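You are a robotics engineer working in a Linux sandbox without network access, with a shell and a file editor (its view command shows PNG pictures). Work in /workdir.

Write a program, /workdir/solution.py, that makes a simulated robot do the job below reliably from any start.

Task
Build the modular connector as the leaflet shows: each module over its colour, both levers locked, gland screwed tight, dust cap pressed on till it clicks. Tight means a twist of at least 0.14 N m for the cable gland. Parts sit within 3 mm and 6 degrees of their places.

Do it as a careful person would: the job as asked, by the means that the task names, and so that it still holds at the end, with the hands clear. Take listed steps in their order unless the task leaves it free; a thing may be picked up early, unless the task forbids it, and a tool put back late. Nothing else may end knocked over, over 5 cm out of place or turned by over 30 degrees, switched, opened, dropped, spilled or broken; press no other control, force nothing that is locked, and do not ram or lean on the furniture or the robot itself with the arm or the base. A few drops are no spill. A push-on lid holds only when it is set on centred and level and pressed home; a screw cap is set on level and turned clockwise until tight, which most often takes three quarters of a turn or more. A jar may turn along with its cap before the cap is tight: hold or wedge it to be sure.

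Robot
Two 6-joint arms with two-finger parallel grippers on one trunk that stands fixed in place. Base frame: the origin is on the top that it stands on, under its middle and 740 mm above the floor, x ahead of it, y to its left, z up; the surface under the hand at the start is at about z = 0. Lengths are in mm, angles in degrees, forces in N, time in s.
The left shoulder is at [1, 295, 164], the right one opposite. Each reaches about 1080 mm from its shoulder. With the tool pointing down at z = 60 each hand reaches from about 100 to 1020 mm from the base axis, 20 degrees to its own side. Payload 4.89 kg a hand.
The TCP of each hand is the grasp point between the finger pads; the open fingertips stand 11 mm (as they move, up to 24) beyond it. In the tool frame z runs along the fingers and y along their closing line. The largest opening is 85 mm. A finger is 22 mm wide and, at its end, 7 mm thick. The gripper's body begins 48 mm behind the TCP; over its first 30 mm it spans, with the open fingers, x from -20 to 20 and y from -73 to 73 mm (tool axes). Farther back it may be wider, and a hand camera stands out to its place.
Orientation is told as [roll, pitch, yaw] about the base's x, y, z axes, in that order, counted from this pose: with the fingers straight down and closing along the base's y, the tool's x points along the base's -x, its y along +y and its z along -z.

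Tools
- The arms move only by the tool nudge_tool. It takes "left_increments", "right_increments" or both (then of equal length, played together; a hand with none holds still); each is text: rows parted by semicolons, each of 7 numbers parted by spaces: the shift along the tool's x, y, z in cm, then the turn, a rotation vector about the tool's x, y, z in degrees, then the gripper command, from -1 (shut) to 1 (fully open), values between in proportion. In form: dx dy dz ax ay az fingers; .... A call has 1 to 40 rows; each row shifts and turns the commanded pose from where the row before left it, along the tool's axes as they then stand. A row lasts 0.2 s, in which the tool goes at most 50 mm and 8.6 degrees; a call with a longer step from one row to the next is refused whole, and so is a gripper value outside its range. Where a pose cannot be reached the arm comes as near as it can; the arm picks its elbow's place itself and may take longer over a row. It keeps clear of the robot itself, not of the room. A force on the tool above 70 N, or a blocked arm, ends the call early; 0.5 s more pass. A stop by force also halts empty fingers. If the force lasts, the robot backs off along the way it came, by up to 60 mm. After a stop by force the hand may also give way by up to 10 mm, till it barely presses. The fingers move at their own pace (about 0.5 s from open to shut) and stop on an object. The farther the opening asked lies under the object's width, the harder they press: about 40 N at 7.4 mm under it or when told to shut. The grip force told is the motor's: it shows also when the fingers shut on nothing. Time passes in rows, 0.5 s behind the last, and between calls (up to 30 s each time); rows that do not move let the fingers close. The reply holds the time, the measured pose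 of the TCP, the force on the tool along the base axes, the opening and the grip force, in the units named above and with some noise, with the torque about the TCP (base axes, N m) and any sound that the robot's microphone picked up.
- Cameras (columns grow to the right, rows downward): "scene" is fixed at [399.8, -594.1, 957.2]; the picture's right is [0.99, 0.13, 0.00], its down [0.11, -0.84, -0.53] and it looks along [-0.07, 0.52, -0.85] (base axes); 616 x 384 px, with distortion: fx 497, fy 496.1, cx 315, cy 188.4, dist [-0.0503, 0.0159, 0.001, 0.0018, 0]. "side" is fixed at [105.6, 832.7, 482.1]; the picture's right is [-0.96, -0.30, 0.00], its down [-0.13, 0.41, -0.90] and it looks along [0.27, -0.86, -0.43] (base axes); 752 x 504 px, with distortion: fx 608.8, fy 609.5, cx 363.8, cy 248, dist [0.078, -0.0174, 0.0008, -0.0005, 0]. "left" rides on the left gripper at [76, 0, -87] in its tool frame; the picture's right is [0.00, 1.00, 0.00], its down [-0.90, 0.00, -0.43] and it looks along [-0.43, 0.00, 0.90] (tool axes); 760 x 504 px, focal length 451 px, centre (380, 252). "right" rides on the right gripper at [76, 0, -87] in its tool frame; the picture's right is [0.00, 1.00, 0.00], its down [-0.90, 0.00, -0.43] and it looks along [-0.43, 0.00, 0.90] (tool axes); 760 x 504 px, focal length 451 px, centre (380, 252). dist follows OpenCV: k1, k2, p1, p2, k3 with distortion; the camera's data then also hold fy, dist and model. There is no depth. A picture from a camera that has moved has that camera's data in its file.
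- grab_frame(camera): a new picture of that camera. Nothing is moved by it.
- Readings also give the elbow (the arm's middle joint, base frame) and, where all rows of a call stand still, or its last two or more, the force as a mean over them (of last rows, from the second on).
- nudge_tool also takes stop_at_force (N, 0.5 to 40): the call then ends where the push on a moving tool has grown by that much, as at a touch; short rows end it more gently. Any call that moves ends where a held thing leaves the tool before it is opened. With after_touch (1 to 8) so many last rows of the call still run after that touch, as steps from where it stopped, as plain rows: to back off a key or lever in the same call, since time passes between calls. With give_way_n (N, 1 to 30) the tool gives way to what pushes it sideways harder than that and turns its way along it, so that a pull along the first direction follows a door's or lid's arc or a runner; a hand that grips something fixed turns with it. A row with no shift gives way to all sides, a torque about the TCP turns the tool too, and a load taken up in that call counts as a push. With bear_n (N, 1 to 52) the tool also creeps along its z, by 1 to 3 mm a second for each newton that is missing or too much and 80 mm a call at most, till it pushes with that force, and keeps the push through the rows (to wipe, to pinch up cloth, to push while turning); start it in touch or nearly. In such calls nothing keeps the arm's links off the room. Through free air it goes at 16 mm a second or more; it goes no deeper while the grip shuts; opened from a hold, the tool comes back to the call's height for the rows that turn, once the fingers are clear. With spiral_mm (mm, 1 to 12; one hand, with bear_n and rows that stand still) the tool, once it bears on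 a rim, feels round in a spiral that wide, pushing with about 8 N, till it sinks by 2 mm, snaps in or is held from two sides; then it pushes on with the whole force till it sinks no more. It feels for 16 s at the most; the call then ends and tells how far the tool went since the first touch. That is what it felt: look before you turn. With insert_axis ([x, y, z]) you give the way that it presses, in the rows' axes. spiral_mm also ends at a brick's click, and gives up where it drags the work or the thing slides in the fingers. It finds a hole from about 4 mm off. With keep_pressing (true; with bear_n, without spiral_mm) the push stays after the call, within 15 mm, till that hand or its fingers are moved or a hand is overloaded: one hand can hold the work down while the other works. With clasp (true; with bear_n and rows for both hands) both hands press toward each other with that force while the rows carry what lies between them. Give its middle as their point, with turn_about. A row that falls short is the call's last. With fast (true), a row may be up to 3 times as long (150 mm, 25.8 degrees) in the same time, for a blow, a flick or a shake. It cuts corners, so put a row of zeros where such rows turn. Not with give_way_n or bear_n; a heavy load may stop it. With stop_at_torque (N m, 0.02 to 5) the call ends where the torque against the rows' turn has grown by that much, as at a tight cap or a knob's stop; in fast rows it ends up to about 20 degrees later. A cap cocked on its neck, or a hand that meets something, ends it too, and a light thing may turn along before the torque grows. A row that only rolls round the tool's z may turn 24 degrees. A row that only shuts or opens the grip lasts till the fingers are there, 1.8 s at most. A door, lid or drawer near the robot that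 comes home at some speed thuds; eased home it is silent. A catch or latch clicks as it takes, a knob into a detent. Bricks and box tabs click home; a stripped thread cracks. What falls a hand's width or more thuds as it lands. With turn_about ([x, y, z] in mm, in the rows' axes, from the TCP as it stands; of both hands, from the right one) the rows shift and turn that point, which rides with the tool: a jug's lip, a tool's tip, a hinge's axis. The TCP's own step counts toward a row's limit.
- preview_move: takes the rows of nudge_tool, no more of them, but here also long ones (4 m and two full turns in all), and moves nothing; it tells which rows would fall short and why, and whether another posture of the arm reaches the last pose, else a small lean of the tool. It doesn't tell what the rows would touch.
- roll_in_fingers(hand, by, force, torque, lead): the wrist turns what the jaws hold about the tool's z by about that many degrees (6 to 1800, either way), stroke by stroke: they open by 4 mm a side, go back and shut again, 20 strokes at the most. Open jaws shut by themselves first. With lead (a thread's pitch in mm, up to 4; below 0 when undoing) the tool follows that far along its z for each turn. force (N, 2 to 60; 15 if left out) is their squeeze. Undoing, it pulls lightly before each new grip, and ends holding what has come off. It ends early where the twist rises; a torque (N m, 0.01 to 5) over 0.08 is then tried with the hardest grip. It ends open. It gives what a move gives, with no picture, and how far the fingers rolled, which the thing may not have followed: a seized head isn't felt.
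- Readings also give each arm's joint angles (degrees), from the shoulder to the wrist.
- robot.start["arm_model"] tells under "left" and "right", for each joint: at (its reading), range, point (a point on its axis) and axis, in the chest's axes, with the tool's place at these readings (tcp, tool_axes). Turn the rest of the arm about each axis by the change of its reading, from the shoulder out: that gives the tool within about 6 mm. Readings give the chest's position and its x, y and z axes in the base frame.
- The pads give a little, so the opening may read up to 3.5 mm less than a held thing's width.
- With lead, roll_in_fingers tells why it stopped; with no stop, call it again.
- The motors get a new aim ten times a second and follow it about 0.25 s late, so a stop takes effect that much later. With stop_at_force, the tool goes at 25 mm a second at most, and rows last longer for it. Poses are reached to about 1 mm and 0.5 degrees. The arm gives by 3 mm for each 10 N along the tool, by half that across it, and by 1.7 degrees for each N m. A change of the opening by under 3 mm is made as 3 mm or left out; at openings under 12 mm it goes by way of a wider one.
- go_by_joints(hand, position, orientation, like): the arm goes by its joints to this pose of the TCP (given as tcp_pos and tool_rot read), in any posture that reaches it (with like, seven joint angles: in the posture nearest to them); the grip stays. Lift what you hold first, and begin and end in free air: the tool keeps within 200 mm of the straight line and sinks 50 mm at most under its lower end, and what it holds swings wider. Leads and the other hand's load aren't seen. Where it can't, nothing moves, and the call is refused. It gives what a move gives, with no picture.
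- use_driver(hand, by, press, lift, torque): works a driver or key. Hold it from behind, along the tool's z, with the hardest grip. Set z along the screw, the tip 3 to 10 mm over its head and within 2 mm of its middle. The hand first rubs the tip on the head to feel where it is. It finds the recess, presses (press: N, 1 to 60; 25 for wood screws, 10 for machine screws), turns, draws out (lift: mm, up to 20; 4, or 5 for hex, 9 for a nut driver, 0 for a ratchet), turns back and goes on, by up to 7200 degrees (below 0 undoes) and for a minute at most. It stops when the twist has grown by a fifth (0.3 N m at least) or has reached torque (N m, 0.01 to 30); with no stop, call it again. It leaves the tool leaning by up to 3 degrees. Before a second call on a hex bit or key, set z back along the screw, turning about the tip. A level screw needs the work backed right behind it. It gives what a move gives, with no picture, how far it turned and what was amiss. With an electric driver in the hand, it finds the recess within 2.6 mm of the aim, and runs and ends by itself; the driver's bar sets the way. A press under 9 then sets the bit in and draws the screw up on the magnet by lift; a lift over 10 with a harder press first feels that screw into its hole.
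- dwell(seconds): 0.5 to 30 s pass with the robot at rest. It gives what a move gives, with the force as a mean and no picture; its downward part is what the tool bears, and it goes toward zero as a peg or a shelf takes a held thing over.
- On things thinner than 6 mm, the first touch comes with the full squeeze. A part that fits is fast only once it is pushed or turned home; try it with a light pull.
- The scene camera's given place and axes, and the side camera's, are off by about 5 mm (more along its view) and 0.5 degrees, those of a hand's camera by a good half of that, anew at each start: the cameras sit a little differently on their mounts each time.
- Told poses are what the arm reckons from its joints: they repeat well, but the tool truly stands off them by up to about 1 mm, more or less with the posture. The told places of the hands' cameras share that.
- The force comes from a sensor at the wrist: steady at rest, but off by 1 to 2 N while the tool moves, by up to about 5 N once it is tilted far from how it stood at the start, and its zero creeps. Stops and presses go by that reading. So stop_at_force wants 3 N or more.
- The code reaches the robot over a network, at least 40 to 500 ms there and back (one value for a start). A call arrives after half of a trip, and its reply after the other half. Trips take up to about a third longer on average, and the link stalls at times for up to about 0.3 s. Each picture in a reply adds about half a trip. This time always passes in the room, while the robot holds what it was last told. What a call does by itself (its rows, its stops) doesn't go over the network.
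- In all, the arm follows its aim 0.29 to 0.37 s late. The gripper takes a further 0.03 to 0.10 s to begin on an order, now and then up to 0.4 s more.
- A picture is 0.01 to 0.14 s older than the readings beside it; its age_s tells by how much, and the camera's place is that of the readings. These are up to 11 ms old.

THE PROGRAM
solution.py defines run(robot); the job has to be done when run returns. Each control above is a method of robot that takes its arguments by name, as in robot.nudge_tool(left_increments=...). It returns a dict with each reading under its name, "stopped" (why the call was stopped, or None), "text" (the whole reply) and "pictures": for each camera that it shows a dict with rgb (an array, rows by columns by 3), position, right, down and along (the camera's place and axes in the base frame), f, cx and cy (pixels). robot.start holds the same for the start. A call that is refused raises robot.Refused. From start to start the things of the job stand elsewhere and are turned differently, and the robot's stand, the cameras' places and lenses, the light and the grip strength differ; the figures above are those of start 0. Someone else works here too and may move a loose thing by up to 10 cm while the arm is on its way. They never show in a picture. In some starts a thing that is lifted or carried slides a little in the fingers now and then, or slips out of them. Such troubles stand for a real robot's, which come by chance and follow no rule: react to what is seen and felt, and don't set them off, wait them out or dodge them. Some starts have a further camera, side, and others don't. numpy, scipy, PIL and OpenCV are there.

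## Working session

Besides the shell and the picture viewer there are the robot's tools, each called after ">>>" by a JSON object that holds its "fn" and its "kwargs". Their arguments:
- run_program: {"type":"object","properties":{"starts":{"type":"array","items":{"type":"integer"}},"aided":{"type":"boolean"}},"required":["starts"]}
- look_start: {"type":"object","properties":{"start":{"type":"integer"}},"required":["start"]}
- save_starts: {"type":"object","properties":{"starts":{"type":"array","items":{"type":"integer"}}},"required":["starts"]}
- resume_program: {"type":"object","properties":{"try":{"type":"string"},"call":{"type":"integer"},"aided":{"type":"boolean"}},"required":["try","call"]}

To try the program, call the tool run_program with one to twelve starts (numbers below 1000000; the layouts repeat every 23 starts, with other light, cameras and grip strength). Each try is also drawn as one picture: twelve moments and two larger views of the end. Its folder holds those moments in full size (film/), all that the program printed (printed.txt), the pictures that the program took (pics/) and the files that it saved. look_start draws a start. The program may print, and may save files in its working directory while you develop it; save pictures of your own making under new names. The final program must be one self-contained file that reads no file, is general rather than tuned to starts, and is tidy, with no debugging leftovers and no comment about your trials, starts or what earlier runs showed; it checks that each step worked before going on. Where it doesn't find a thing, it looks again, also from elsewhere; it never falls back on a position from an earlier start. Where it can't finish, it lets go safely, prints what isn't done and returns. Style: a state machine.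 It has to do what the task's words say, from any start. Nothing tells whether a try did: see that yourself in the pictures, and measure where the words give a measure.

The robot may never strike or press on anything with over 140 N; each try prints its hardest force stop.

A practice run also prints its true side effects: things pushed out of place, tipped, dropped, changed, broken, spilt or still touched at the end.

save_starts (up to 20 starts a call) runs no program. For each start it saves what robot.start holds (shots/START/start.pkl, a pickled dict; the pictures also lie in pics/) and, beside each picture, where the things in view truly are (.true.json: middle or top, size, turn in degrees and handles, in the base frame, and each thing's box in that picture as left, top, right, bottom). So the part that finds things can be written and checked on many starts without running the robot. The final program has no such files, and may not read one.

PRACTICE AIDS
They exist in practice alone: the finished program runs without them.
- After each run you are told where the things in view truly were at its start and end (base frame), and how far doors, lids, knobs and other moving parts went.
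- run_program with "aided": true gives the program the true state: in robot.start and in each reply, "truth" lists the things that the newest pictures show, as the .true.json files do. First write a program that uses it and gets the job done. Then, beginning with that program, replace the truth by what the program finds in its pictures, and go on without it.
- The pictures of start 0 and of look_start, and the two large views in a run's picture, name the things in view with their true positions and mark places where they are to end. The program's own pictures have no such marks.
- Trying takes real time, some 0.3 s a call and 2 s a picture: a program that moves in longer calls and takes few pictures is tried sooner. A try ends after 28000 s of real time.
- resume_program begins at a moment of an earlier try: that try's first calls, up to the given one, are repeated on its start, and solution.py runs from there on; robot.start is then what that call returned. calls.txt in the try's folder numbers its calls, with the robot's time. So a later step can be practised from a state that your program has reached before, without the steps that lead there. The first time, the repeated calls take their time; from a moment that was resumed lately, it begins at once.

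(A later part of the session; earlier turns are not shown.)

>>> {"fn": "run_program", "kwargs": {"starts": [212,213,214,215,216,217,218,219,220,221,222,223]}}

```text
start 212: the program ran to its end; ended at 1374 s after 1481 calls; force stops 0; side effects: none; picture: runs/053_start212/film.png
truly, at the start (base frame, mm): base housing middle [253.0, -83.0, 17.0], turned -66.0 degrees; module frame middle [182.0, 280.0, 13.0], turned -115.0 degrees; guide pin middle [375.0, -60.0, 29.0], turned -90.0 degrees; guide bush middle [375.0, -100.0, 25.0], turned -90.0 degrees; power module middle [484.0, -109.0, 18.0], turned -120.0 degrees; pin module middle [381.0, -182.0, 18.0], turned -109.0 degrees; air module middle [374.0, -332.0, 18.0], turned -77.0 degrees; signal module middle [245.0, -346.0, 18.0], turned -72.0 degrees; control module middle [416.0, -265.0, 18.0], turned -124.0 degrees; earth module middle [274.0, -196.0, 18.0], turned -81.0 degrees; profile gasket middle [318.0, 114.0, 11.0], turned 32.0 degrees; connector hood middle [440.0, 280.0, 29.0], turned -71.0 degrees; cable gland middle [357.0, 415.0, 23.0], turned -114.0 degrees; dust cap middle [349.0, 8.0, 7.0], turned -88.0 degrees; parts carton middle [695.0, -420.0, 75.0], turned -92.0 degrees; leaflet middle [643.0, -50.0, 133.0], turned -89.0 degrees
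truly, at the end (base frame, mm): base housing middle [245.0, -73.0, 17.0], turned -66.0 degrees; module frame middle [245.0, -73.0, 37.0], turned -66.0 degrees; guide pin middle [221.0, -19.0, 55.0], turned -65.0 degrees; guide bush middle [270.0, -127.0, 51.0], turned -66.0 degrees; power module middle [227.0, -34.0, 47.0], turned -65.0 degrees; pin module middle [235.0, -50.0, 47.0], turned -65.0 degrees; air module middle [242.0, -65.0, 47.0], turned -65.0 degrees; signal module middle [249.0, -81.0, 47.0], turned -66.0 degrees; control module middle [256.0, -97.0, 47.0], turned -65.0 degrees; earth module middle [264.0, -112.0, 47.0], turned -65.0 degrees; profile gasket middle [246.0, -73.0, 37.0], turned 114.0 degrees; connector hood middle [246.0, -74.0, 69.0], turned -66.0 degrees; cable gland middle [246.0, -74.0, 112.0], turned 154.0 degrees; dust cap middle [246.0, -74.0, 135.0], turned 67.0 degrees; gasket rest middle [318.0, 114.0, 4.0], turned 32.0 degrees; left locking lever middle [215.0, -8.0, 48.0], turned to 52.0 degrees (shut 0.0, open 52.0)
truly, parts that move: right locking lever turns from 0 (shut) to 52 (open) degrees: -0 at the start, -0 to 52 on the way, 52 at the end; left locking lever turns from 0 (shut) to 52 (open) degrees: -0 at the start, -0 to 52 on the way, 52 at the end
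The connector is built.

start 213: the program ran to its end; ended at 997 s after 559 calls; force stops 0; side effects: none; picture: runs/053_start213/film.png
truly, at the start (base frame, mm): base housing middle [235.0, -98.0, 17.0], turned -81.0 degrees; module frame middle [247.0, 265.0, 13.0], turned -88.0 degrees; guide pin middle [375.0, -60.0, 29.0], turned -90.0 degrees; guide bush middle [375.0, -100.0, 25.0], turned -90.0 degrees; power module middle [317.0, -167.0, 18.0], turned -115.0 degrees; pin module middle [317.0, -221.0, 18.0], turned -96.0 degrees; air module middle [358.0, -357.0, 18.0], turned -121.0 degrees; signal module middle [339.0, -299.0, 18.0], turned -60.0 degrees; control module middle [446.0, -243.0, 18.0], turned -68.0 degrees; earth module middle [393.0, -163.0, 18.0], turned -90.0 degrees; profile gasket middle [165.0, 55.0, 11.0], turned 22.0 degrees; connector hood middle [440.0, 273.0, 29.0], turned -124.0 degrees; cable gland middle [260.0, 405.0, 23.0], turned -103.0 degrees; dust cap middle [294.0, 68.0, 7.0], turned -129.0 degrees; leaflet middle [664.0, -23.0, 133.0], turned -94.0 degrees; parts carton middle [695.0, -420.0, 75.0], turned -92.0 degrees
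truly, at the end (base frame, mm): base housing middle [239.0, -99.0, 17.0], turned -81.0 degrees; module frame middle [239.0, -100.0, 37.0], turned -81.0 degrees; guide pin middle [231.0, -41.0, 55.0], turned -81.0 degrees; guide bush middle [248.0, -158.0, 51.0], turned -82.0 degrees; power module middle [233.0, -57.0, 47.0], turned -81.0 degrees; pin module middle [236.0, -74.0, 47.0], turned -82.0 degrees; air module middle [238.0, -91.0, 47.0], turned -82.0 degrees; signal module middle [241.0, -109.0, 47.0], turned -82.0 degrees; control module middle [244.0, -126.0, 47.0], turned -81.0 degrees; earth module middle [246.0, -143.0, 47.0], turned -81.0 degrees; profile gasket middle [240.0, -99.0, 37.0], turned 99.0 degrees; connector hood middle [240.0, -99.0, 69.0], turned -82.0 degrees; cable gland middle [240.0, -99.0, 112.0], turned 146.0 degrees; dust cap middle [240.0, -99.0, 135.0], turned 121.0 degrees; right locking lever middle [250.0, -170.0, 48.0], turned to 52.0 degrees (shut 0.0, open 52.0); left locking lever middle [228.0, -29.0, 48.0], turned to 52.0 degrees (shut 0.0, open 52.0)
truly, parts that move: right locking lever turns from 0 (shut) to 52 (open) degrees: -0 at the start, -0 to 52 on the way, 52 at the end; left locking lever turns from 0 (shut) to 52 (open) degrees: -0 at the start, -0 to 52 on the way, 52 at the end
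The connector is built.

start 214: the program ran to its end; ended at 880 s after 531 calls; force stops 0; side effects: none; picture: runs/053_start214/film.png
truly, at the start (base frame, mm): base housing middle [257.0, -60.0, 17.0], turned -95.0 degrees; module frame middle [165.0, 157.0, 13.0], turned -83.0 degrees; guide pin middle [375.0, -60.0, 29.0], turned -90.0 degrees; guide bush middle [375.0, -100.0, 25.0], turned -90.0 degrees; power module middle [418.0, -179.0, 18.0], turned -130.0 degrees; pin module middle [290.0, -218.0, 18.0], turned -116.0 degrees; air module middle [236.0, -337.0, 18.0], turned -122.0 degrees; signal module middle [185.0, -208.0, 18.0], turned -58.0 degrees; control module middle [479.0, -168.0, 18.0], turned -68.0 degrees; earth module middle [384.0, -243.0, 18.0], turned -84.0 degrees; profile gasket middle [365.0, 104.0, 11.0], turned 11.0 degrees; connector hood middle [451.0, 250.0, 29.0], turned -78.0 degrees; cable gland middle [240.0, 374.0, 23.0], turned -66.0 degrees; dust cap middle [436.0, -97.0, 7.0], turned -108.0 degrees; leaflet middle [618.0, -25.0, 133.0], turned -90.0 degrees; parts carton middle [695.0, -420.0, 75.0], turned -92.0 degrees
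truly, at the end (base frame, mm): base housing middle [263.0, -65.0, 17.0], turned -96.0 degrees; module frame middle [264.0, -64.0, 37.0], turned -96.0 degrees; guide pin middle [269.0, -6.0, 55.0], turned -95.0 degrees; guide bush middle [258.0, -123.0, 51.0], turned -96.0 degrees; power module middle [268.0, -21.0, 47.0], turned -96.0 degrees; pin module middle [266.0, -39.0, 47.0], turned -96.0 degrees; air module middle [265.0, -56.0, 47.0], turned -96.0 degrees; signal module middle [263.0, -73.0, 47.0], turned -96.0 degrees; control module middle [261.0, -90.0, 47.0], turned -96.0 degrees; earth module middle [259.0, -108.0, 47.0], turned -96.0 degrees; profile gasket middle [264.0, -64.0, 37.0], turned 84.0 degrees; connector hood middle [264.0, -64.0, 69.0], turned -96.0 degrees; cable gland middle [264.0, -64.0, 112.0], turned -168.0 degrees; dust cap middle [264.0, -64.0, 135.0], turned 144.0 degrees; right locking lever middle [256.0, -136.0, 48.0], turned to 52.0 degrees (shut 0.0, open 52.0); left locking lever middle [270.0, 7.0, 48.0], turned to 52.0 degrees (shut 0.0, open 52.0)
truly, parts that move: right locking lever turns from 0 (shut) to 52 (open) degrees: -0 at the start, -0 to 52 on the way, 52 at the end; left locking lever turns from 0 (shut) to 52 (open) degrees: -0 at the start, -0 to 52 on the way, 52 at the end
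The connector is built.

start 215: the program ran to its end; ended at 1103 s after 768 calls; force stops 0; side effects: none; picture: runs/053_start215/film.png
truly, at the start (base frame, mm): base housing middle [230.0, -82.0, 17.0], turned -70.0 degrees; module frame middle [156.0, 158.0, 13.0], turned -82.0 degrees; guide pin middle [375.0, -60.0, 29.0], turned -90.0 degrees; guide bush middle [375.0, -100.0, 25.0], turned -90.0 degrees; power module middle [435.0, -74.0, 18.0], turned -113.0 degrees; pin module middle [338.0, -182.0, 18.0], turned -88.0 degrees; air module middle [427.0, -273.0, 18.0], turned -62.0 degrees; signal module middle [194.0, -201.0, 18.0], turned -103.0 degrees; control module middle [363.0, -217.0, 18.0], turned -96.0 degrees; earth module middle [274.0, -222.0, 18.0], turned -75.0 degrees; profile gasket middle [342.0, 144.0, 11.0], turned -19.0 degrees; connector hood middle [386.0, 291.0, 29.0], turned -97.0 degrees; cable gland middle [227.0, 406.0, 23.0], turned -92.0 degrees; dust cap middle [324.0, -23.0, 7.0], turned -76.0 degrees; parts carton middle [695.0, -420.0, 75.0], turned -92.0 degrees; leaflet middle [647.0, 34.0, 133.0], turned -84.0 degrees
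truly, at the end (base frame, mm): base housing middle [233.0, -84.0, 17.0], turned -71.0 degrees; module frame middle [234.0, -84.0, 37.0], turned -71.0 degrees; guide pin middle [215.0, -28.0, 55.0], turned -71.0 degrees; guide bush middle [252.0, -140.0, 51.0], turned -71.0 degrees; power module middle [220.0, -43.0, 47.0], turned -71.0 degrees; pin module middle [225.0, -59.0, 47.0], turned -71.0 degrees; air module middle [230.0, -76.0, 47.0], turned -71.0 degrees; signal module middle [236.0, -92.0, 47.0], turned -72.0 degrees; control module middle [242.0, -109.0, 47.0], turned -71.0 degrees; earth module middle [247.0, -125.0, 47.0], turned -71.0 degrees; profile gasket middle [234.0, -83.0, 37.0], turned -72.0 degrees; connector hood middle [234.0, -83.0, 69.0], turned -72.0 degrees; cable gland middle [234.0, -83.0, 112.0], turned -109.0 degrees; dust cap middle [234.0, -83.0, 135.0], turned 176.0 degrees; right locking lever middle [256.0, -152.0, 48.0], turned to 52.0 degrees (shut 0.0, open 52.0); left locking lever middle [210.0, -16.0, 48.0], turned to 52.0 degrees (shut 0.0, open 52.0)
truly, parts that move: right locking lever turns from 0 (shut) to 52 (open) degrees: -0 at the start, -0 to 52 on the way, 52 at the end; left locking lever turns from 0 (shut) to 52 (open) degrees: -0 at the start, -0 to 52 on the way, 52 at the end
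The connector is built.

start 216: the program ran to its end; ended at 757 s after 527 calls; force stops 0; side effects: none; picture: runs/053_start216/film.png
truly, at the start (base frame, mm): base housing middle [277.0, -90.0, 17.0], turned -80.0 degrees; module frame middle [170.0, 260.0, 13.0], turned -84.0 degrees; guide pin middle [375.0, -60.0, 29.0], turned -90.0 degrees; guide bush middle [375.0, -100.0, 25.0], turned -90.0 degrees; power module middle [463.0, -113.0, 18.0], turned -115.0 degrees; pin module middle [176.0, -115.0, 18.0], turned -61.0 degrees; air module middle [276.0, -215.0, 18.0], turned -105.0 degrees; signal module middle [177.0, -202.0, 18.0], turned -97.0 degrees; control module middle [468.0, -190.0, 18.0], turned -73.0 degrees; earth module middle [183.0, -255.0, 18.0], turned -100.0 degrees; profile gasket middle [314.0, 96.0, 11.0], turned 13.0 degrees; connector hood middle [425.0, 269.0, 29.0], turned -69.0 degrees; cable gland middle [287.0, 337.0, 23.0], turned -59.0 degrees; dust cap middle [440.0, -16.0, 7.0], turned -114.0 degrees; leaflet middle [655.0, -25.0, 133.0], turned -85.0 degrees; parts carton middle [695.0, -420.0, 75.0], turned -92.0 degrees
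truly, at the end (base frame, mm): base housing middle [281.0, -87.0, 17.0], turned -81.0 degrees; module frame middle [281.0, -87.0, 37.0], turned -81.0 degrees; guide bush middle [290.0, -145.0, 51.0], turned -81.0 degrees; power module middle [274.0, -44.0, 47.0], turned -81.0 degrees; air module middle [280.0, -79.0, 47.0], turned -81.0 degrees; control module middle [285.0, -113.0, 47.0], turned -81.0 degrees; earth module middle [288.0, -130.0, 47.0], turned -82.0 degrees; profile gasket middle [281.0, -86.0, 37.0], turned 99.0 degrees; connector hood middle [281.0, -86.0, 69.0], turned -81.0 degrees; cable gland middle [281.0, -86.0, 112.0], turned -165.0 degrees; dust cap middle [281.0, -86.0, 135.0], turned 133.0 degrees; right locking lever middle [291.0, -158.0, 48.0], turned to 52.0 degrees (shut 0.0, open 52.0); left locking lever middle [270.0, -16.0, 48.0], turned to 52.0 degrees (shut 0.0, open 52.0); leaflet middle [655.0, -25.0, 133.0], turned -85.0 degrees; gasket rest middle [314.0, 96.0, 4.0], turned 13.0 degrees; parts carton middle [695.0, -420.0, 75.0], turned -92.0 degrees
truly, parts that move: right locking lever turns from 0 (shut) to 52 (open) degrees: -0 at the start, -0 to 52 on the way, 52 at the end; left locking lever turns from 0 (shut) to 52 (open) degrees: -0 at the start, -0 to 52 on the way, 52 at the end
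The connector is built.

start 217: the program ran to its end; ended at 841 s after 542 calls; force stops 0; side effects: none; picture: runs/053_start217/film.png
truly, at the start (base frame, mm): base housing middle [273.0, -26.0, 17.0], turned -68.0 degrees; module frame middle [264.0, 258.0, 13.0], turned -73.0 degrees; guide pin middle [375.0, -60.0, 29.0], turned -90.0 degrees; guide bush middle [375.0, -100.0, 25.0], turned -90.0 degrees; power module middle [383.0, -150.0, 18.0], turned -73.0 degrees; pin module middle [178.0, -136.0, 18.0], turned -119.0 degrees; air module middle [467.0, -294.0, 18.0], turned -77.0 degrees; signal module middle [402.0, -301.0, 18.0], turned -100.0 degrees; control module middle [243.0, -205.0, 18.0], turned -99.0 degrees; earth module middle [321.0, -303.0, 18.0], turned -121.0 degrees; profile gasket middle [218.0, 115.0, 11.0], turned 1.0 degrees; connector hood middle [370.0, 248.0, 29.0], turned -105.0 degrees; cable gland middle [327.0, 371.0, 23.0], turned -118.0 degrees; dust cap middle [432.0, -58.0, 7.0], turned -108.0 degrees; leaflet middle [633.0, -22.0, 133.0], turned -89.0 degrees; parts carton middle [695.0, -420.0, 75.0], turned -92.0 degrees
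truly, at the end (base frame, mm): base housing middle [276.0, -23.0, 17.0], turned -68.0 degrees; module frame middle [276.0, -23.0, 37.0], turned -68.0 degrees; guide pin middle [254.0, 32.0, 55.0], turned -66.0 degrees; guide bush middle [298.0, -78.0, 51.0], turned -68.0 degrees; power module middle [260.0, 17.0, 47.0], turned -68.0 degrees; pin module middle [267.0, 1.0, 47.0], turned -68.0 degrees; air module middle [273.0, -15.0, 47.0], turned -68.0 degrees; signal module middle [280.0, -31.0, 47.0], turned -68.0 degrees; control module middle [286.0, -47.0, 47.0], turned -68.0 degrees; earth module middle [292.0, -63.0, 47.0], turned -68.0 degrees; profile gasket middle [276.0, -22.0, 37.0], turned -69.0 degrees; connector hood middle [276.0, -22.0, 69.0], turned -68.0 degrees; cable gland middle [276.0, -22.0, 112.0], turned 134.0 degrees; dust cap middle [276.0, -22.0, 135.0], turned 147.0 degrees; right locking lever middle [303.0, -90.0, 48.0], turned to 52.0 degrees (shut 0.0, open 52.0); left locking lever middle [249.0, 43.0, 48.0], turned to 52.0 degrees (shut 0.0, open 52.0)
truly, parts that move: right locking lever turns from 0 (shut) to 52 (open) degrees: -0 at the start, -0 to 52 on the way, 52 at the end; left locking lever turns from 0 (shut) to 52 (open) degrees: -0 at the start, -0 to 52 on the way, 52 at the end
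The connector is built.

start 218: the program ran to its end; ended at 790 s after 509 calls; force stops 0; side effects: none; picture: runs/053_start218/film.png
truly, at the start (base frame, mm): base housing middle [289.0, -88.0, 17.0], turned -77.0 degrees; module frame middle [334.0, 244.0, 13.0], turned -107.0 degrees; guide pin middle [375.0, -60.0, 29.0], turned -90.0 degrees; guide bush middle [375.0, -100.0, 25.0], turned -90.0 degrees; power module middle [491.0, -104.0, 18.0], turned -104.0 degrees; pin module middle [339.0, -207.0, 18.0], turned -105.0 degrees; air module middle [432.0, -223.0, 18.0], turned -73.0 degrees; signal module middle [198.0, -218.0, 18.0], turned -56.0 degrees; control module middle [386.0, -270.0, 18.0], turned -124.0 degrees; earth module middle [260.0, -235.0, 18.0], turned -73.0 degrees; profile gasket middle [323.0, 91.0, 11.0], turned 7.0 degrees; connector hood middle [437.0, 280.0, 29.0], turned -100.0 degrees; cable gland middle [212.0, 332.0, 23.0], turned -59.0 degrees; dust cap middle [440.0, -43.0, 7.0], turned -92.0 degrees; parts carton middle [695.0, -420.0, 75.0], turned -92.0 degrees; leaflet middle [665.0, -9.0, 133.0], turned -85.0 degrees
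truly, at the end (base frame, mm): base housing middle [293.0, -87.0, 17.0], turned -80.0 degrees; module frame middle [293.0, -88.0, 37.0], turned -81.0 degrees; guide pin middle [283.0, -29.0, 55.0], turned -79.0 degrees; guide bush middle [303.0, -146.0, 51.0], turned -81.0 degrees; power module middle [286.0, -45.0, 47.0], turned -81.0 degrees; pin module middle [289.0, -62.0, 47.0], turned -80.0 degrees; air module middle [292.0, -79.0, 47.0], turned -81.0 degrees; control module middle [297.0, -113.0, 47.0], turned -80.0 degrees; earth module middle [300.0, -131.0, 47.0], turned -81.0 degrees; profile gasket middle [293.0, -87.0, 37.0], turned -81.0 degrees; connector hood middle [293.0, -87.0, 69.0], turned -81.0 degrees; cable gland middle [293.0, -87.0, 112.0], turned -175.0 degrees; dust cap middle [293.0, -87.0, 135.0], turned 154.0 degrees; right locking lever middle [305.0, -158.0, 48.0], turned to 52.0 degrees (shut 0.0, open 52.0); left locking lever middle [281.0, -17.0, 48.0], turned to 52.0 degrees (shut 0.0, open 52.0); gasket rest middle [323.0, 91.0, 4.0], turned 7.0 degrees
truly, parts that move: right locking lever turns from 0 (shut) to 52 (open) degrees: -0 at the start, -0 to 52 on the way, 52 at the end; left locking lever turns from 0 (shut) to 52 (open) degrees: -0 at the start, -0 to 52 on the way, 52 at the end
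The connector is built.

start 219: the program ran to its end; ended at 804 s after 528 calls; force stops 0; side effects: none; picture: runs/053_start219/film.png
truly, at the start (base frame, mm): base housing middle [263.0, -78.0, 17.0], turned -88.0 degrees; module frame middle [278.0, 228.0, 13.0], turned -84.0 degrees; guide pin middle [375.0, -60.0, 29.0], turned -90.0 degrees; guide bush middle [375.0, -100.0, 25.0], turned -90.0 degrees; power module middle [356.0, -201.0, 18.0], turned -81.0 degrees; pin module middle [170.0, -195.0, 18.0], turned -105.0 degrees; air module middle [424.0, -188.0, 18.0], turned -82.0 degrees; signal module middle [360.0, -330.0, 18.0], turned -74.0 degrees; control module middle [432.0, -129.0, 18.0], turned -78.0 degrees; earth module middle [281.0, -303.0, 18.0], turned -104.0 degrees; profile gasket middle [263.0, 104.0, 11.0], turned 6.0 degrees; connector hood middle [438.0, 264.0, 29.0], turned -73.0 degrees; cable gland middle [229.0, 415.0, 23.0], turned -86.0 degrees; dust cap middle [387.0, 2.0, 7.0], turned -94.0 degrees; leaflet middle [649.0, 54.0, 133.0], turned -90.0 degrees; parts carton middle [695.0, -420.0, 75.0], turned -92.0 degrees
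truly, at the end (base frame, mm): base housing middle [267.0, -78.0, 17.0], turned -88.0 degrees; module frame middle [267.0, -77.0, 37.0], turned -88.0 degrees; guide pin middle [265.0, -18.0, 55.0], turned -88.0 degrees; guide bush middle [270.0, -137.0, 51.0], turned -87.0 degrees; power module middle [266.0, -34.0, 47.0], turned -88.0 degrees; pin module middle [267.0, -51.0, 47.0], turned -88.0 degrees; air module middle [267.0, -69.0, 47.0], turned -88.0 degrees; signal module middle [268.0, -86.0, 47.0], turned -88.0 degrees; control module middle [268.0, -104.0, 47.0], turned -87.0 degrees; earth module middle [269.0, -121.0, 47.0], turned -87.0 degrees; profile gasket middle [267.0, -77.0, 37.0], turned 92.0 degrees; connector hood middle [268.0, -77.0, 69.0], turned -88.0 degrees; cable gland middle [268.0, -77.0, 112.0], turned 163.0 degrees; dust cap middle [268.0, -77.0, 135.0], turned 154.0 degrees; right locking lever middle [270.0, -149.0, 48.0], turned to 52.0 degrees (shut 0.0, open 52.0); left locking lever middle [264.0, -6.0, 48.0], turned to 52.0 degrees (shut 0.0, open 52.0)
truly, parts that move: right locking lever turns from 0 (shut) to 52 (open) degrees: -0 at the start, -0 to 52 on the way, 52 at the end; left locking lever turns from 0 (shut) to 52 (open) degrees: -0 at the start, -0 to 52 on the way, 52 at the end
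The connector is built.

start 220: the program ran to its end; ended at 743 s after 532 calls; force stops 0; side effects: none; picture: runs/053_start220/film.png
truly, at the start (base frame, mm): base housing middle [288.0, -58.0, 17.0], turned -73.0 degrees; module frame middle [244.0, 239.0, 13.0], turned -102.0 degrees; guide pin middle [375.0, -60.0, 29.0], turned -90.0 degrees; guide bush middle [375.0, -100.0, 25.0], turned -90.0 degrees; power module middle [364.0, -209.0, 18.0], turned -60.0 degrees; pin module middle [174.0, -179.0, 18.0], turned -109.0 degrees; air module middle [453.0, -216.0, 18.0], turned -127.0 degrees; signal module middle [367.0, -322.0, 18.0], turned -84.0 degrees; control module middle [285.0, -211.0, 18.0], turned -129.0 degrees; earth module middle [337.0, -275.0, 18.0], turned -101.0 degrees; profile gasket middle [314.0, 110.0, 11.0], turned 0.0 degrees; connector hood middle [400.0, 264.0, 29.0], turned -81.0 degrees; cable gland middle [248.0, 359.0, 23.0], turned -79.0 degrees; dust cap middle [417.0, 14.0, 7.0], turned -103.0 degrees; leaflet middle [639.0, 34.0, 133.0], turned -104.0 degrees; parts carton middle [695.0, -420.0, 75.0], turned -92.0 degrees
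truly, at the end (base frame, mm): base housing middle [294.0, -57.0, 17.0], turned -72.0 degrees; module frame middle [294.0, -57.0, 37.0], turned -72.0 degrees; guide pin middle [276.0, 0.0, 55.0], turned -72.0 degrees; guide bush middle [312.0, -113.0, 51.0], turned -72.0 degrees; power module middle [281.0, -15.0, 47.0], turned -72.0 degrees; pin module middle [286.0, -32.0, 47.0], turned -72.0 degrees; air module middle [292.0, -48.0, 47.0], turned -72.0 degrees; signal module middle [297.0, -65.0, 47.0], turned -72.0 degrees; control module middle [302.0, -82.0, 47.0], turned -73.0 degrees; earth module middle [308.0, -98.0, 47.0], turned -73.0 degrees; profile gasket middle [295.0, -57.0, 37.0], turned -72.0 degrees; connector hood middle [294.0, -56.0, 69.0], turned -73.0 degrees; cable gland middle [294.0, -56.0, 112.0], turned 172.0 degrees; dust cap middle [294.0, -56.0, 135.0], turned 147.0 degrees; right locking lever middle [316.0, -125.0, 48.0], turned to 52.0 degrees (shut 0.0, open 52.0); left locking lever middle [272.0, 12.0, 48.0], turned to 52.0 degrees (shut 0.0, open 52.0)
truly, parts that move: right locking lever turns from 0 (shut) to 52 (open) degrees: -0 at the start, -0 to 52 on the way, 52 at the end; left locking lever turns from 0 (shut) to 52 (open) degrees: -0 at the start, -0 to 52 on the way, 52 at the end
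The connector is built.

start 221: the program ran to its end; ended at 905 s after 544 calls; force stops 0; side effects: none; picture: runs/053_start221/film.png
truly, at the start (base frame, mm): base housing middle [247.0, -42.0, 17.0], turned -108.0 degrees; module frame middle [219.0, 299.0, 13.0], turned -84.0 degrees; guide pin middle [375.0, -60.0, 29.0], turned -90.0 degrees; guide bush middle [375.0, -100.0, 25.0], turned -90.0 degrees; power module middle [391.0, -217.0, 18.0], turned -109.0 degrees; pin module middle [278.0, -181.0, 18.0], turned -70.0 degrees; air module middle [470.0, -216.0, 18.0], turned -54.0 degrees; signal module middle [226.0, -297.0, 18.0], turned -117.0 degrees; control module middle [245.0, -244.0, 18.0], turned -54.0 degrees; earth module middle [301.0, -292.0, 18.0], turned -124.0 degrees; profile gasket middle [238.0, 133.0, 11.0], turned 21.0 degrees; connector hood middle [430.0, 269.0, 29.0], turned -91.0 degrees; cable gland middle [378.0, 388.0, 23.0], turned -115.0 degrees; dust cap middle [327.0, 10.0, 7.0], turned -105.0 degrees; leaflet middle [664.0, 18.0, 133.0], turned -99.0 degrees; parts carton middle [695.0, -420.0, 75.0], turned -92.0 degrees
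truly, at the end (base frame, mm): base housing middle [253.0, -42.0, 17.0], turned -110.0 degrees; module frame middle [253.0, -42.0, 37.0], turned -110.0 degrees; guide pin middle [274.0, 13.0, 55.0], turned -111.0 degrees; guide bush middle [232.0, -98.0, 51.0], turned -86.0 degrees; power module middle [269.0, -1.0, 47.0], turned -110.0 degrees; pin module middle [262.0, -18.0, 47.0], turned -110.0 degrees; air module middle [256.0, -34.0, 47.0], turned -111.0 degrees; signal module middle [250.0, -51.0, 47.0], turned -111.0 degrees; control module middle [244.0, -67.0, 47.0], turned -111.0 degrees; earth module middle [238.0, -83.0, 47.0], turned -111.0 degrees; profile gasket middle [253.0, -41.0, 37.0], turned 69.0 degrees; connector hood middle [253.0, -42.0, 69.0], turned -111.0 degrees; cable gland middle [253.0, -42.0, 112.0], turned 132.0 degrees; dust cap middle [253.0, -42.0, 135.0], turned 150.0 degrees; right locking lever middle [228.0, -110.0, 48.0], turned to 52.0 degrees (shut 0.0, open 52.0); left locking lever middle [278.0, 25.0, 48.0], turned to 52.0 degrees (shut 0.0, open 52.0)
truly, parts that move: right locking lever turns from 0 (shut) to 52 (open) degrees: -0 at the start, -0 to 52 on the way, 52 at the end; left locking lever turns from 0 (shut) to 52 (open) degrees: -0 at the start, -0 to 52 on the way, 52 at the end
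The connector is built.

start 222: the program ran to its end; ended at 817 s after 600 calls; force stops 0; side effects: none; picture: runs/053_start222/film.png
truly, at the start (base frame, mm): base housing middle [281.0, -22.0, 17.0], turned -90.0 degrees; module frame middle [316.0, 265.0, 13.0], turned -111.0 degrees; guide pin middle [375.0, -60.0, 29.0], turned -90.0 degrees; guide bush middle [375.0, -100.0, 25.0], turned -90.0 degrees; power module middle [467.0, -118.0, 18.0], turned -116.0 degrees; pin module middle [328.0, -163.0, 18.0], turned -79.0 degrees; air module middle [478.0, -193.0, 18.0], turned -74.0 degrees; signal module middle [345.0, -316.0, 18.0], turned -53.0 degrees; control module middle [349.0, -223.0, 18.0], turned -101.0 degrees; earth module middle [244.0, -165.0, 18.0], turned -113.0 degrees; profile gasket middle [224.0, 136.0, 11.0], turned 15.0 degrees; connector hood middle [450.0, 262.0, 29.0], turned -98.0 degrees; cable gland middle [323.0, 419.0, 23.0], turned -81.0 degrees; dust cap middle [372.0, 77.0, 7.0], turned -81.0 degrees; leaflet middle [652.0, 33.0, 133.0], turned -101.0 degrees; parts carton middle [695.0, 450.0, 75.0], turned -87.0 degrees
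truly, at the end (base frame, mm): base housing middle [303.0, -25.0, 17.0], turned -90.0 degrees; module frame middle [304.0, -25.0, 37.0], turned -90.0 degrees; guide pin middle [304.0, 35.0, 55.0], turned -90.0 degrees; guide bush middle [304.0, -84.0, 51.0], turned -90.0 degrees; power module middle [304.0, 18.0, 47.0], turned -90.0 degrees; pin module middle [304.0, 1.0, 47.0], turned -90.0 degrees; air module middle [304.0, -16.0, 47.0], turned -90.0 degrees; signal module middle [304.0, -34.0, 47.0], turned -90.0 degrees; control module middle [304.0, -51.0, 47.0], turned -90.0 degrees; earth module middle [304.0, -69.0, 47.0], turned -90.0 degrees; profile gasket middle [304.0, -25.0, 37.0], turned 90.0 degrees; connector hood middle [304.0, -24.0, 69.0], turned -90.0 degrees; cable gland middle [304.0, -24.0, 112.0], turned 175.0 degrees; dust cap middle [304.0, -24.0, 135.0], turned 81.0 degrees; right locking lever middle [304.0, -97.0, 48.0], turned to 52.0 degrees (shut 0.0, open 52.0); left locking lever middle [303.0, 46.0, 48.0], turned to 52.0 degrees (shut 0.0, open 52.0)
truly, parts that move: right locking lever turns from 0 (shut) to 52 (open) degrees: -0 at the start, -0 to 52 on the way, 52 at the end; left locking lever turns from 0 (shut) to 52 (open) degrees: -0 at the start, -0 to 52 on the way, 52 at the end
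The connector is built.

start 223: the program ran to its end; ended at 1055 s after 782 calls; force stops 0; side effects: none; picture: runs/053_start223/film.png
truly, at the start (base frame, mm): base housing middle [259.0, -25.0, 17.0], turned -79.0 degrees; module frame middle [173.0, 153.0, 13.0], turned -99.0 degrees; guide pin middle [375.0, -60.0, 29.0], turned -90.0 degrees; guide bush middle [375.0, -100.0, 25.0], turned -90.0 degrees; power module middle [386.0, -170.0, 18.0], turned -79.0 degrees; pin module middle [242.0, -194.0, 18.0], turned -75.0 degrees; air module middle [322.0, -222.0, 18.0], turned -102.0 degrees; signal module middle [219.0, -317.0, 18.0], turned -113.0 degrees; control module middle [441.0, -255.0, 18.0], turned -102.0 degrees; earth module middle [181.0, -237.0, 18.0], turned -76.0 degrees; profile gasket middle [306.0, 163.0, 11.0], turned -1.0 degrees; connector hood middle [451.0, 252.0, 29.0], turned -80.0 degrees; cable gland middle [176.0, 362.0, 23.0], turned -77.0 degrees; dust cap middle [337.0, 53.0, 7.0], turned -58.0 degrees; leaflet middle [619.0, 70.0, 133.0], turned -88.0 degrees; parts carton middle [695.0, -420.0, 75.0], turned -92.0 degrees
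truly, at the end (base frame, mm): base housing middle [212.0, -36.0, 17.0], turned -80.0 degrees; module frame middle [213.0, -36.0, 37.0], turned -80.0 degrees; guide pin middle [202.0, 22.0, 55.0], turned -80.0 degrees; guide bush middle [223.0, -94.0, 51.0], turned -80.0 degrees; power module middle [205.0, 6.0, 47.0], turned -80.0 degrees; pin module middle [208.0, -11.0, 47.0], turned -80.0 degrees; air module middle [211.0, -28.0, 47.0], turned -80.0 degrees; signal module middle [214.0, -45.0, 47.0], turned -80.0 degrees; control module middle [217.0, -62.0, 47.0], turned -80.0 degrees; earth module middle [220.0, -79.0, 47.0], turned -80.0 degrees; profile gasket middle [213.0, -37.0, 37.0], turned -81.0 degrees; connector hood middle [213.0, -37.0, 69.0], turned -81.0 degrees; cable gland middle [213.0, -37.0, 112.0], turned 100.0 degrees; dust cap middle [213.0, -37.0, 135.0], turned 97.0 degrees; gasket rest middle [306.0, 163.0, 4.0], turned -1.0 degrees; left locking lever middle [200.0, 35.0, 48.0], turned to 52.0 degrees (shut 0.0, open 52.0)
truly, parts that move: right locking lever turns from 0 (shut) to 52 (open) degrees: -0 at the start, -0 to 52 on the way, 52 at the end; left locking lever turns from 0 (shut) to 52 (open) degrees: -0 at the start, -0 to 52 on the way, 52 at the end
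The connector is built.
```

```bash
cd /workdir; cp -r src bak/src_053; python3 tmp/sm.py 053 | cut -c1-400
```

```text
053_start212 grasp:yellow module x2; fetch:yellow module x2; grasp:cable gland x2; fetch:cable gland x3; slide gasket 3.3; aim:yellow module Setback('it slipped out of the fingers'); grasp:cable gland Setback('it slipped out of the fingers'); fetch:cable gland Setback('it slipped out of the fingers'); search:cable gland Setback('it is nowhere to be seen'); search:cable gland Setback('it is nowhere
053_start213 fetch:black module x1; grasp:hood x2
053_start214 
053_start215 grasp:yellow module x2; grasp:cable gland x2; fetch:cable gland x2; grasp:yellow module Setback('it slipped out of the fingers'); grasp:cable gland Setback('it slipped out of the fingers')
053_start216 
053_start217 slide blue module 4.0
053_start218 
053_start219 grasp:dust cap x2; slide gasket 2.6
053_start220 
053_start221 fetch:dust cap x1; slide gasket 1.8
053_start222 grasp:gasket x2; fetch:gasket x2; slide cable gland 1.5; aim:gasket Setback('it slipped out of the fingers')
053_start223 fetch:cable gland x1; read_label: Setback('the colours on the base cannot be read'); read_label: Setback('the colours on the base cannot be read')
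```

```bash
cd /workdir; grep -n "STATE\|SETBACK\|traces" runs/053_start212/log.txt | awk '/cable gland/{f=1} f' | cut -c1-190 | head -70; echo; grep -v "^     p" runs/053_start223/log.txt | awk '/STATE study_base/{f=1} f' | cut -c1-190 | grep -v "^     \. " | head -60
```

```text
652:STATE locate:cable gland call 514 t 644.2
655:STATE grasp:cable gland call 518 t 648.7
669:SETBACK grasp:cable gland Setback('it slipped out of the fingers')
670:STATE recover:cable gland call 529 t 664.8
674:STATE next:cable gland call 532 t 668.2
675:STATE locate:cable gland call 532 t 668.2
676:STATE search:cable gland call 532 t 668.2
693:    traces [(0.94, 1, [379.0, 335.0, -122.0]), (0.94, 1, [379.0, 335.0, -122.0]), (0.8, 1, [379.0, 335.0, 55.0])]
707:    traces [(0.86, 1, [379.0, 335.0, -122.0]), (0.63, 1, [379.0, 335.0, 58.0]), (0.31, 1, [374.0, 328.0, -125.0])]
708:STATE fetch:cable gland call 579 t 705.3
838:STATE next:cable gland call 712 t 742.2
839:STATE locate:cable gland call 712 t 742.2
840:STATE search:cable gland call 712 t 742.2
854:    traces [(0.84, 1, [441.0, 321.0, 178.0]), (0.66, 1, [441.0, 321.0, -1.0]), (0.33, 1, [432.0, 321.0, 177.0])]
855:STATE fetch:cable gland call 731 t 760.4
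886:SETBACK fetch:cable gland Setback('it slipped out of the fingers')
887:STATE recover:cable gland call 765 t 786.0
891:STATE find_base:cable gland call 768 t 789.3
906:STATE next:cable gland call 793 t 806.9
907:STATE locate:cable gland call 793 t 806.9
908:STATE search:cable gland call 793 t 806.9
921:    traces [(0.4, 1, [355.0, 531.0, -71.0]), (0.36, 1, [354.0, 535.0, 111.0]), (0.34, 1, [357.0, 523.0, -79.0])]
966:    traces [(0.86, 1, [349.0, 544.0, -61.0]), (0.54, 1, [350.0, 545.0, 118.0]), (0.42, 1, [355.0, 532.0, -70.0])]
1011:    traces [(0.26, 1, [544.0, 138.0, -90.0]), (0.23, 1, [543.0, 138.0, 92.0])]
1018:    traces [(0.19, 1, [552.0, 137.0, 96.0]), (0.18, 1, [567.0, 152.0, 7.0]), (0.15, 1, [550.0, 137.0, -88.0])]
1019:SETBACK search:cable gland Setback('it is nowhere to be seen')
1020:STATE recover:cable gland call 941 t 883.6
1024:STATE next:cable gland call 944 t 888.1
1025:STATE locate:cable gland call 944 t 888.1
1026:STATE search:cable gland call 944 t 888.1
1039:    traces [(0.77, 1, [353.0, 537.0, -67.0]), (0.73, 1, [351.0, 540.0, 114.0]), (0.5, 1, [355.0, 530.0, -73.0])]
1078:    traces [(0.2, 1, [567.0, 152.0, 6.0]), (0.19, 1, [552.0, 137.0, 96.0]), (0.16, 0, [562.0, 122.0, -88.0])]
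1085:    traces [(0.04, 1, [235.0, 62.0, -146.0]), (0.04, 1, [236.0, 59.0, -143.0]), (0.02, 1, [241.0, 56.0, 39.0])]
1098:    traces [(0.85, 1, [349.0, 544.0, -61.0]), (0.53, 1, [352.0, 539.0, -65.0]), (0.53, 1, [350.0, 544.0, 120.0])]
1143:    traces [(0.26, 1, [545.0, 138.0, -91.0]), (0.24, 1, [544.0, 138.0, 90.0]), (0.18, 0, [237.0, 23.0, -65.0])]
1150:    traces [(0.19, 1, [553.0, 137.0, 96.0]), (0.18, 1, [568.0, 153.0, 7.0]), (0.15, 0, [563.0, 122.0, -91.0])]
1151:SETBACK search:cable gland Setback('it is nowhere to be seen')
1152:STATE recover:cable gland call 1116 t 988.3
1156:STATE find_base:cable gland call 1119 t 992.5
1171:STATE next:cable gland call 1144 t 1008.9
1172:STATE locate:cable gland call 1144 t 1008.9
1173:STATE search:cable gland call 1144 t 1008.9
1186:    traces [(0.42, 1, [353.0, 534.0, 112.0]), (0.41, 1, [354.0, 532.0, -71.0]), (0.34, 1, [356.0, 524.0, -79.0])]
1225:    traces [(0.19, 1, [568.0, 153.0, 6.0]), (0.19, 1, [553.0, 137.0, 95.0]), (0.18, 1, [553.0, 137.0, 95.0])]
1232:    traces [(0.04, 1, [235.0, 60.0, -147.0]), (0.02, 1, [236.0, 58.0, 20.0])]
1245:    traces [(0.9, 1, [349.0, 544.0, -62.0]), (0.51, 1, [349.0, 544.0, 121.0]), (0.51, 1, [352.0, 539.0, -65.0])]
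1290:    traces [(0.25, 1, [546.0, 138.0, -90.0]), (0.24, 1, [545.0, 138.0, 91.0])]
1297:    traces [(0.18, 1, [569.0, 153.0, 6.0]), (0.15, 0, [564.0, 122.0, -90.0]), (0.15, 1, [551.0, 137.0, -87.0])]
1298:SETBACK search:cable gland Setback('it is nowhere to be seen')
1299:STATE recover:cable gland call 1316 t 1119.1
1303:STATE next:cable gland call 1319 t 1123.8
1304:STATE locate:cable gland call 1319 t 1123.8
1305:STATE search:cable gland call 1319 t 1123.8
1318:    traces [(0.37, 1, [357.0, 524.0, -80.0]), (0.26, 1, [356.0, 527.0, 105.0]), (0.24, 1, [543.0, 143.0, -87.0])]
1349:    traces [(0.9, 1, [350.0, 543.0, -61.0]), (0.68, 1, [350.0, 543.0, 120.0]), (0.32, 1, [354.0, 535.0, -62.0])]
1350:STATE fetch:cable gland call 1375 t 1146.9
1363:STATE next:cable gland call 1392 t 1213.6
1364:STATE locate:cable gland call 1392 t 1213.6
1366:STATE grasp:cable gland call 1394 t 1213.6
1380:STATE aim:cable gland call 1405 t 1227.6
1386:STATE insert:cable gland call 1408 t 1231.6
1391:STATE tighten:cable gland call 1412 t 1238.2
1428:STATE release:cable gland call 1448 t 1332.0
1431:STATE verify:cable gland call 1450 t 1335.1
1437:STATE next:cable gland call 1452 t 1336.0
1438:STATE locate:dust cap call 1452 t 1336.0
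1439:STATE grasp:dust cap call 1453 t 1336.0
1453:STATE aim:dust cap call 1464 t 1348.3
1461:STATE insert:dust cap call 1467 t 1353.4
1465:STATE release:dust cap call 1470 t 1358.7

STATE study_base: call 3 t 6.9
   pic 1 call 7
   pic 2 call 11
   pic 3 call 15
   pic 4 call 19
   pic 5 call 23
   pic 6 call 27
    find [(0.97, [263.0, -25.0, -79.0]), (0.69, [263.0, -18.0, -79.0])]
   pic 7 call 31
   pic 8 call 35
   pic 9 call 39
   pic 10 call 43
   pic 11 call 47
   pic 12 call 51
    calibrate 6 [ 0.11 -3.15 -2.55 -0.03 -0.05  0.33] [1.   0.95]
    calibrate 6 [ 0.11 -3.15 -2.54 -0.03 -0.05  0.33] [1.   0.96]
    calibrate 6 [ 0.12 -3.15 -2.56 -0.03 -0.06  0.33] [1.   0.95]
STATE find_parts: call 51 t 57.9
    find [(0.88, [376.0, -81.0, -90.0]), (0.24, [534.0, -70.0, -88.0])]
    find [(0.82, [173.0, 154.0, -99.0]), (0.75, [173.0, 154.0, -99.0])]
    find [(0.85, [386.0, -169.0, -79.0]), (0.41, [251.0, 69.0, -79.0])]
    find [(0.96, [242.0, -194.0, -76.0]), (0.57, [232.0, -195.0, -76.0])]
    find [(0.97, [321.0, -222.0, -102.0]), (0.47, [335.0, -224.0, -102.0])]
    find [(0.97, [219.0, -317.0, -113.0]), (0.7, [224.0, -319.0, -113.0])]
    find [(0.98, [440.0, -255.0, -103.0]), (0.69, [432.0, -253.0, -103.0])]
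    find [(0.97, [182.0, -237.0, -77.0]), (0.29, [191.0, -235.0, -77.0])]
    find [(0.94, [307.0, 164.0, -1.0]), (0.56, [313.0, 163.0, -1.0])]
    find [(0.92, [451.0, 252.0, -81.0]), (0.45, [451.0, 255.0, -81.0])]
    find [(0.97, [178.0, 362.0, 0.0]), (0.46, [176.0, 360.0, -0.0])]
    find [(0.94, [340.0, 53.0, 0.0]), (0.92, [337.0, 53.0, 0.0])]
STATE next: call 51 t 57.9
STATE read_label: call 51 t 57.9
   pic 13 call 54
SETBACK read_label: Setback('the colours on the base cannot be read')
STATE recover: call 54 t 94.7
STATE next: call 57 t 99.3
STATE read_label: call 57 t 99.3
   pic 14 call 60
SETBACK read_label: Setback('the colours on the base cannot be read')
STATE recover: call 60 t 105.4
STATE find_base: call 63 t 109.9
   pic 15 call 68
   pic 16 call 72
   pic 17 call 76
   pic 18 call 80
   pic 19 call 84
   pic 20 call 88
    find [(0.98, [193.0, -40.0, -79.0]), (0.62, [188.0, -23.0, -79.0])]
STATE next: call 88 t 135.2
STATE shift_base: call 88 t 135.2
   pic 21 call 96
   pic 22 call 100
   pic 23 call 104
   pic 24 call 108
   pic 25 call 112
   pic 26 call 116
    calibrate 6 [-2.03  0.4  -4.07  0.27  0.18  0.22] [1.   0.95]
    calibrate 6 [-2.02  0.4  -4.05  0.28  0.17  0.22] [1.   0.95]
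    calibrate 6 [-2.03  0.4  -4.09  0.27  0.18  0.22] [1.   0.95]
   pic 27 call 120
```

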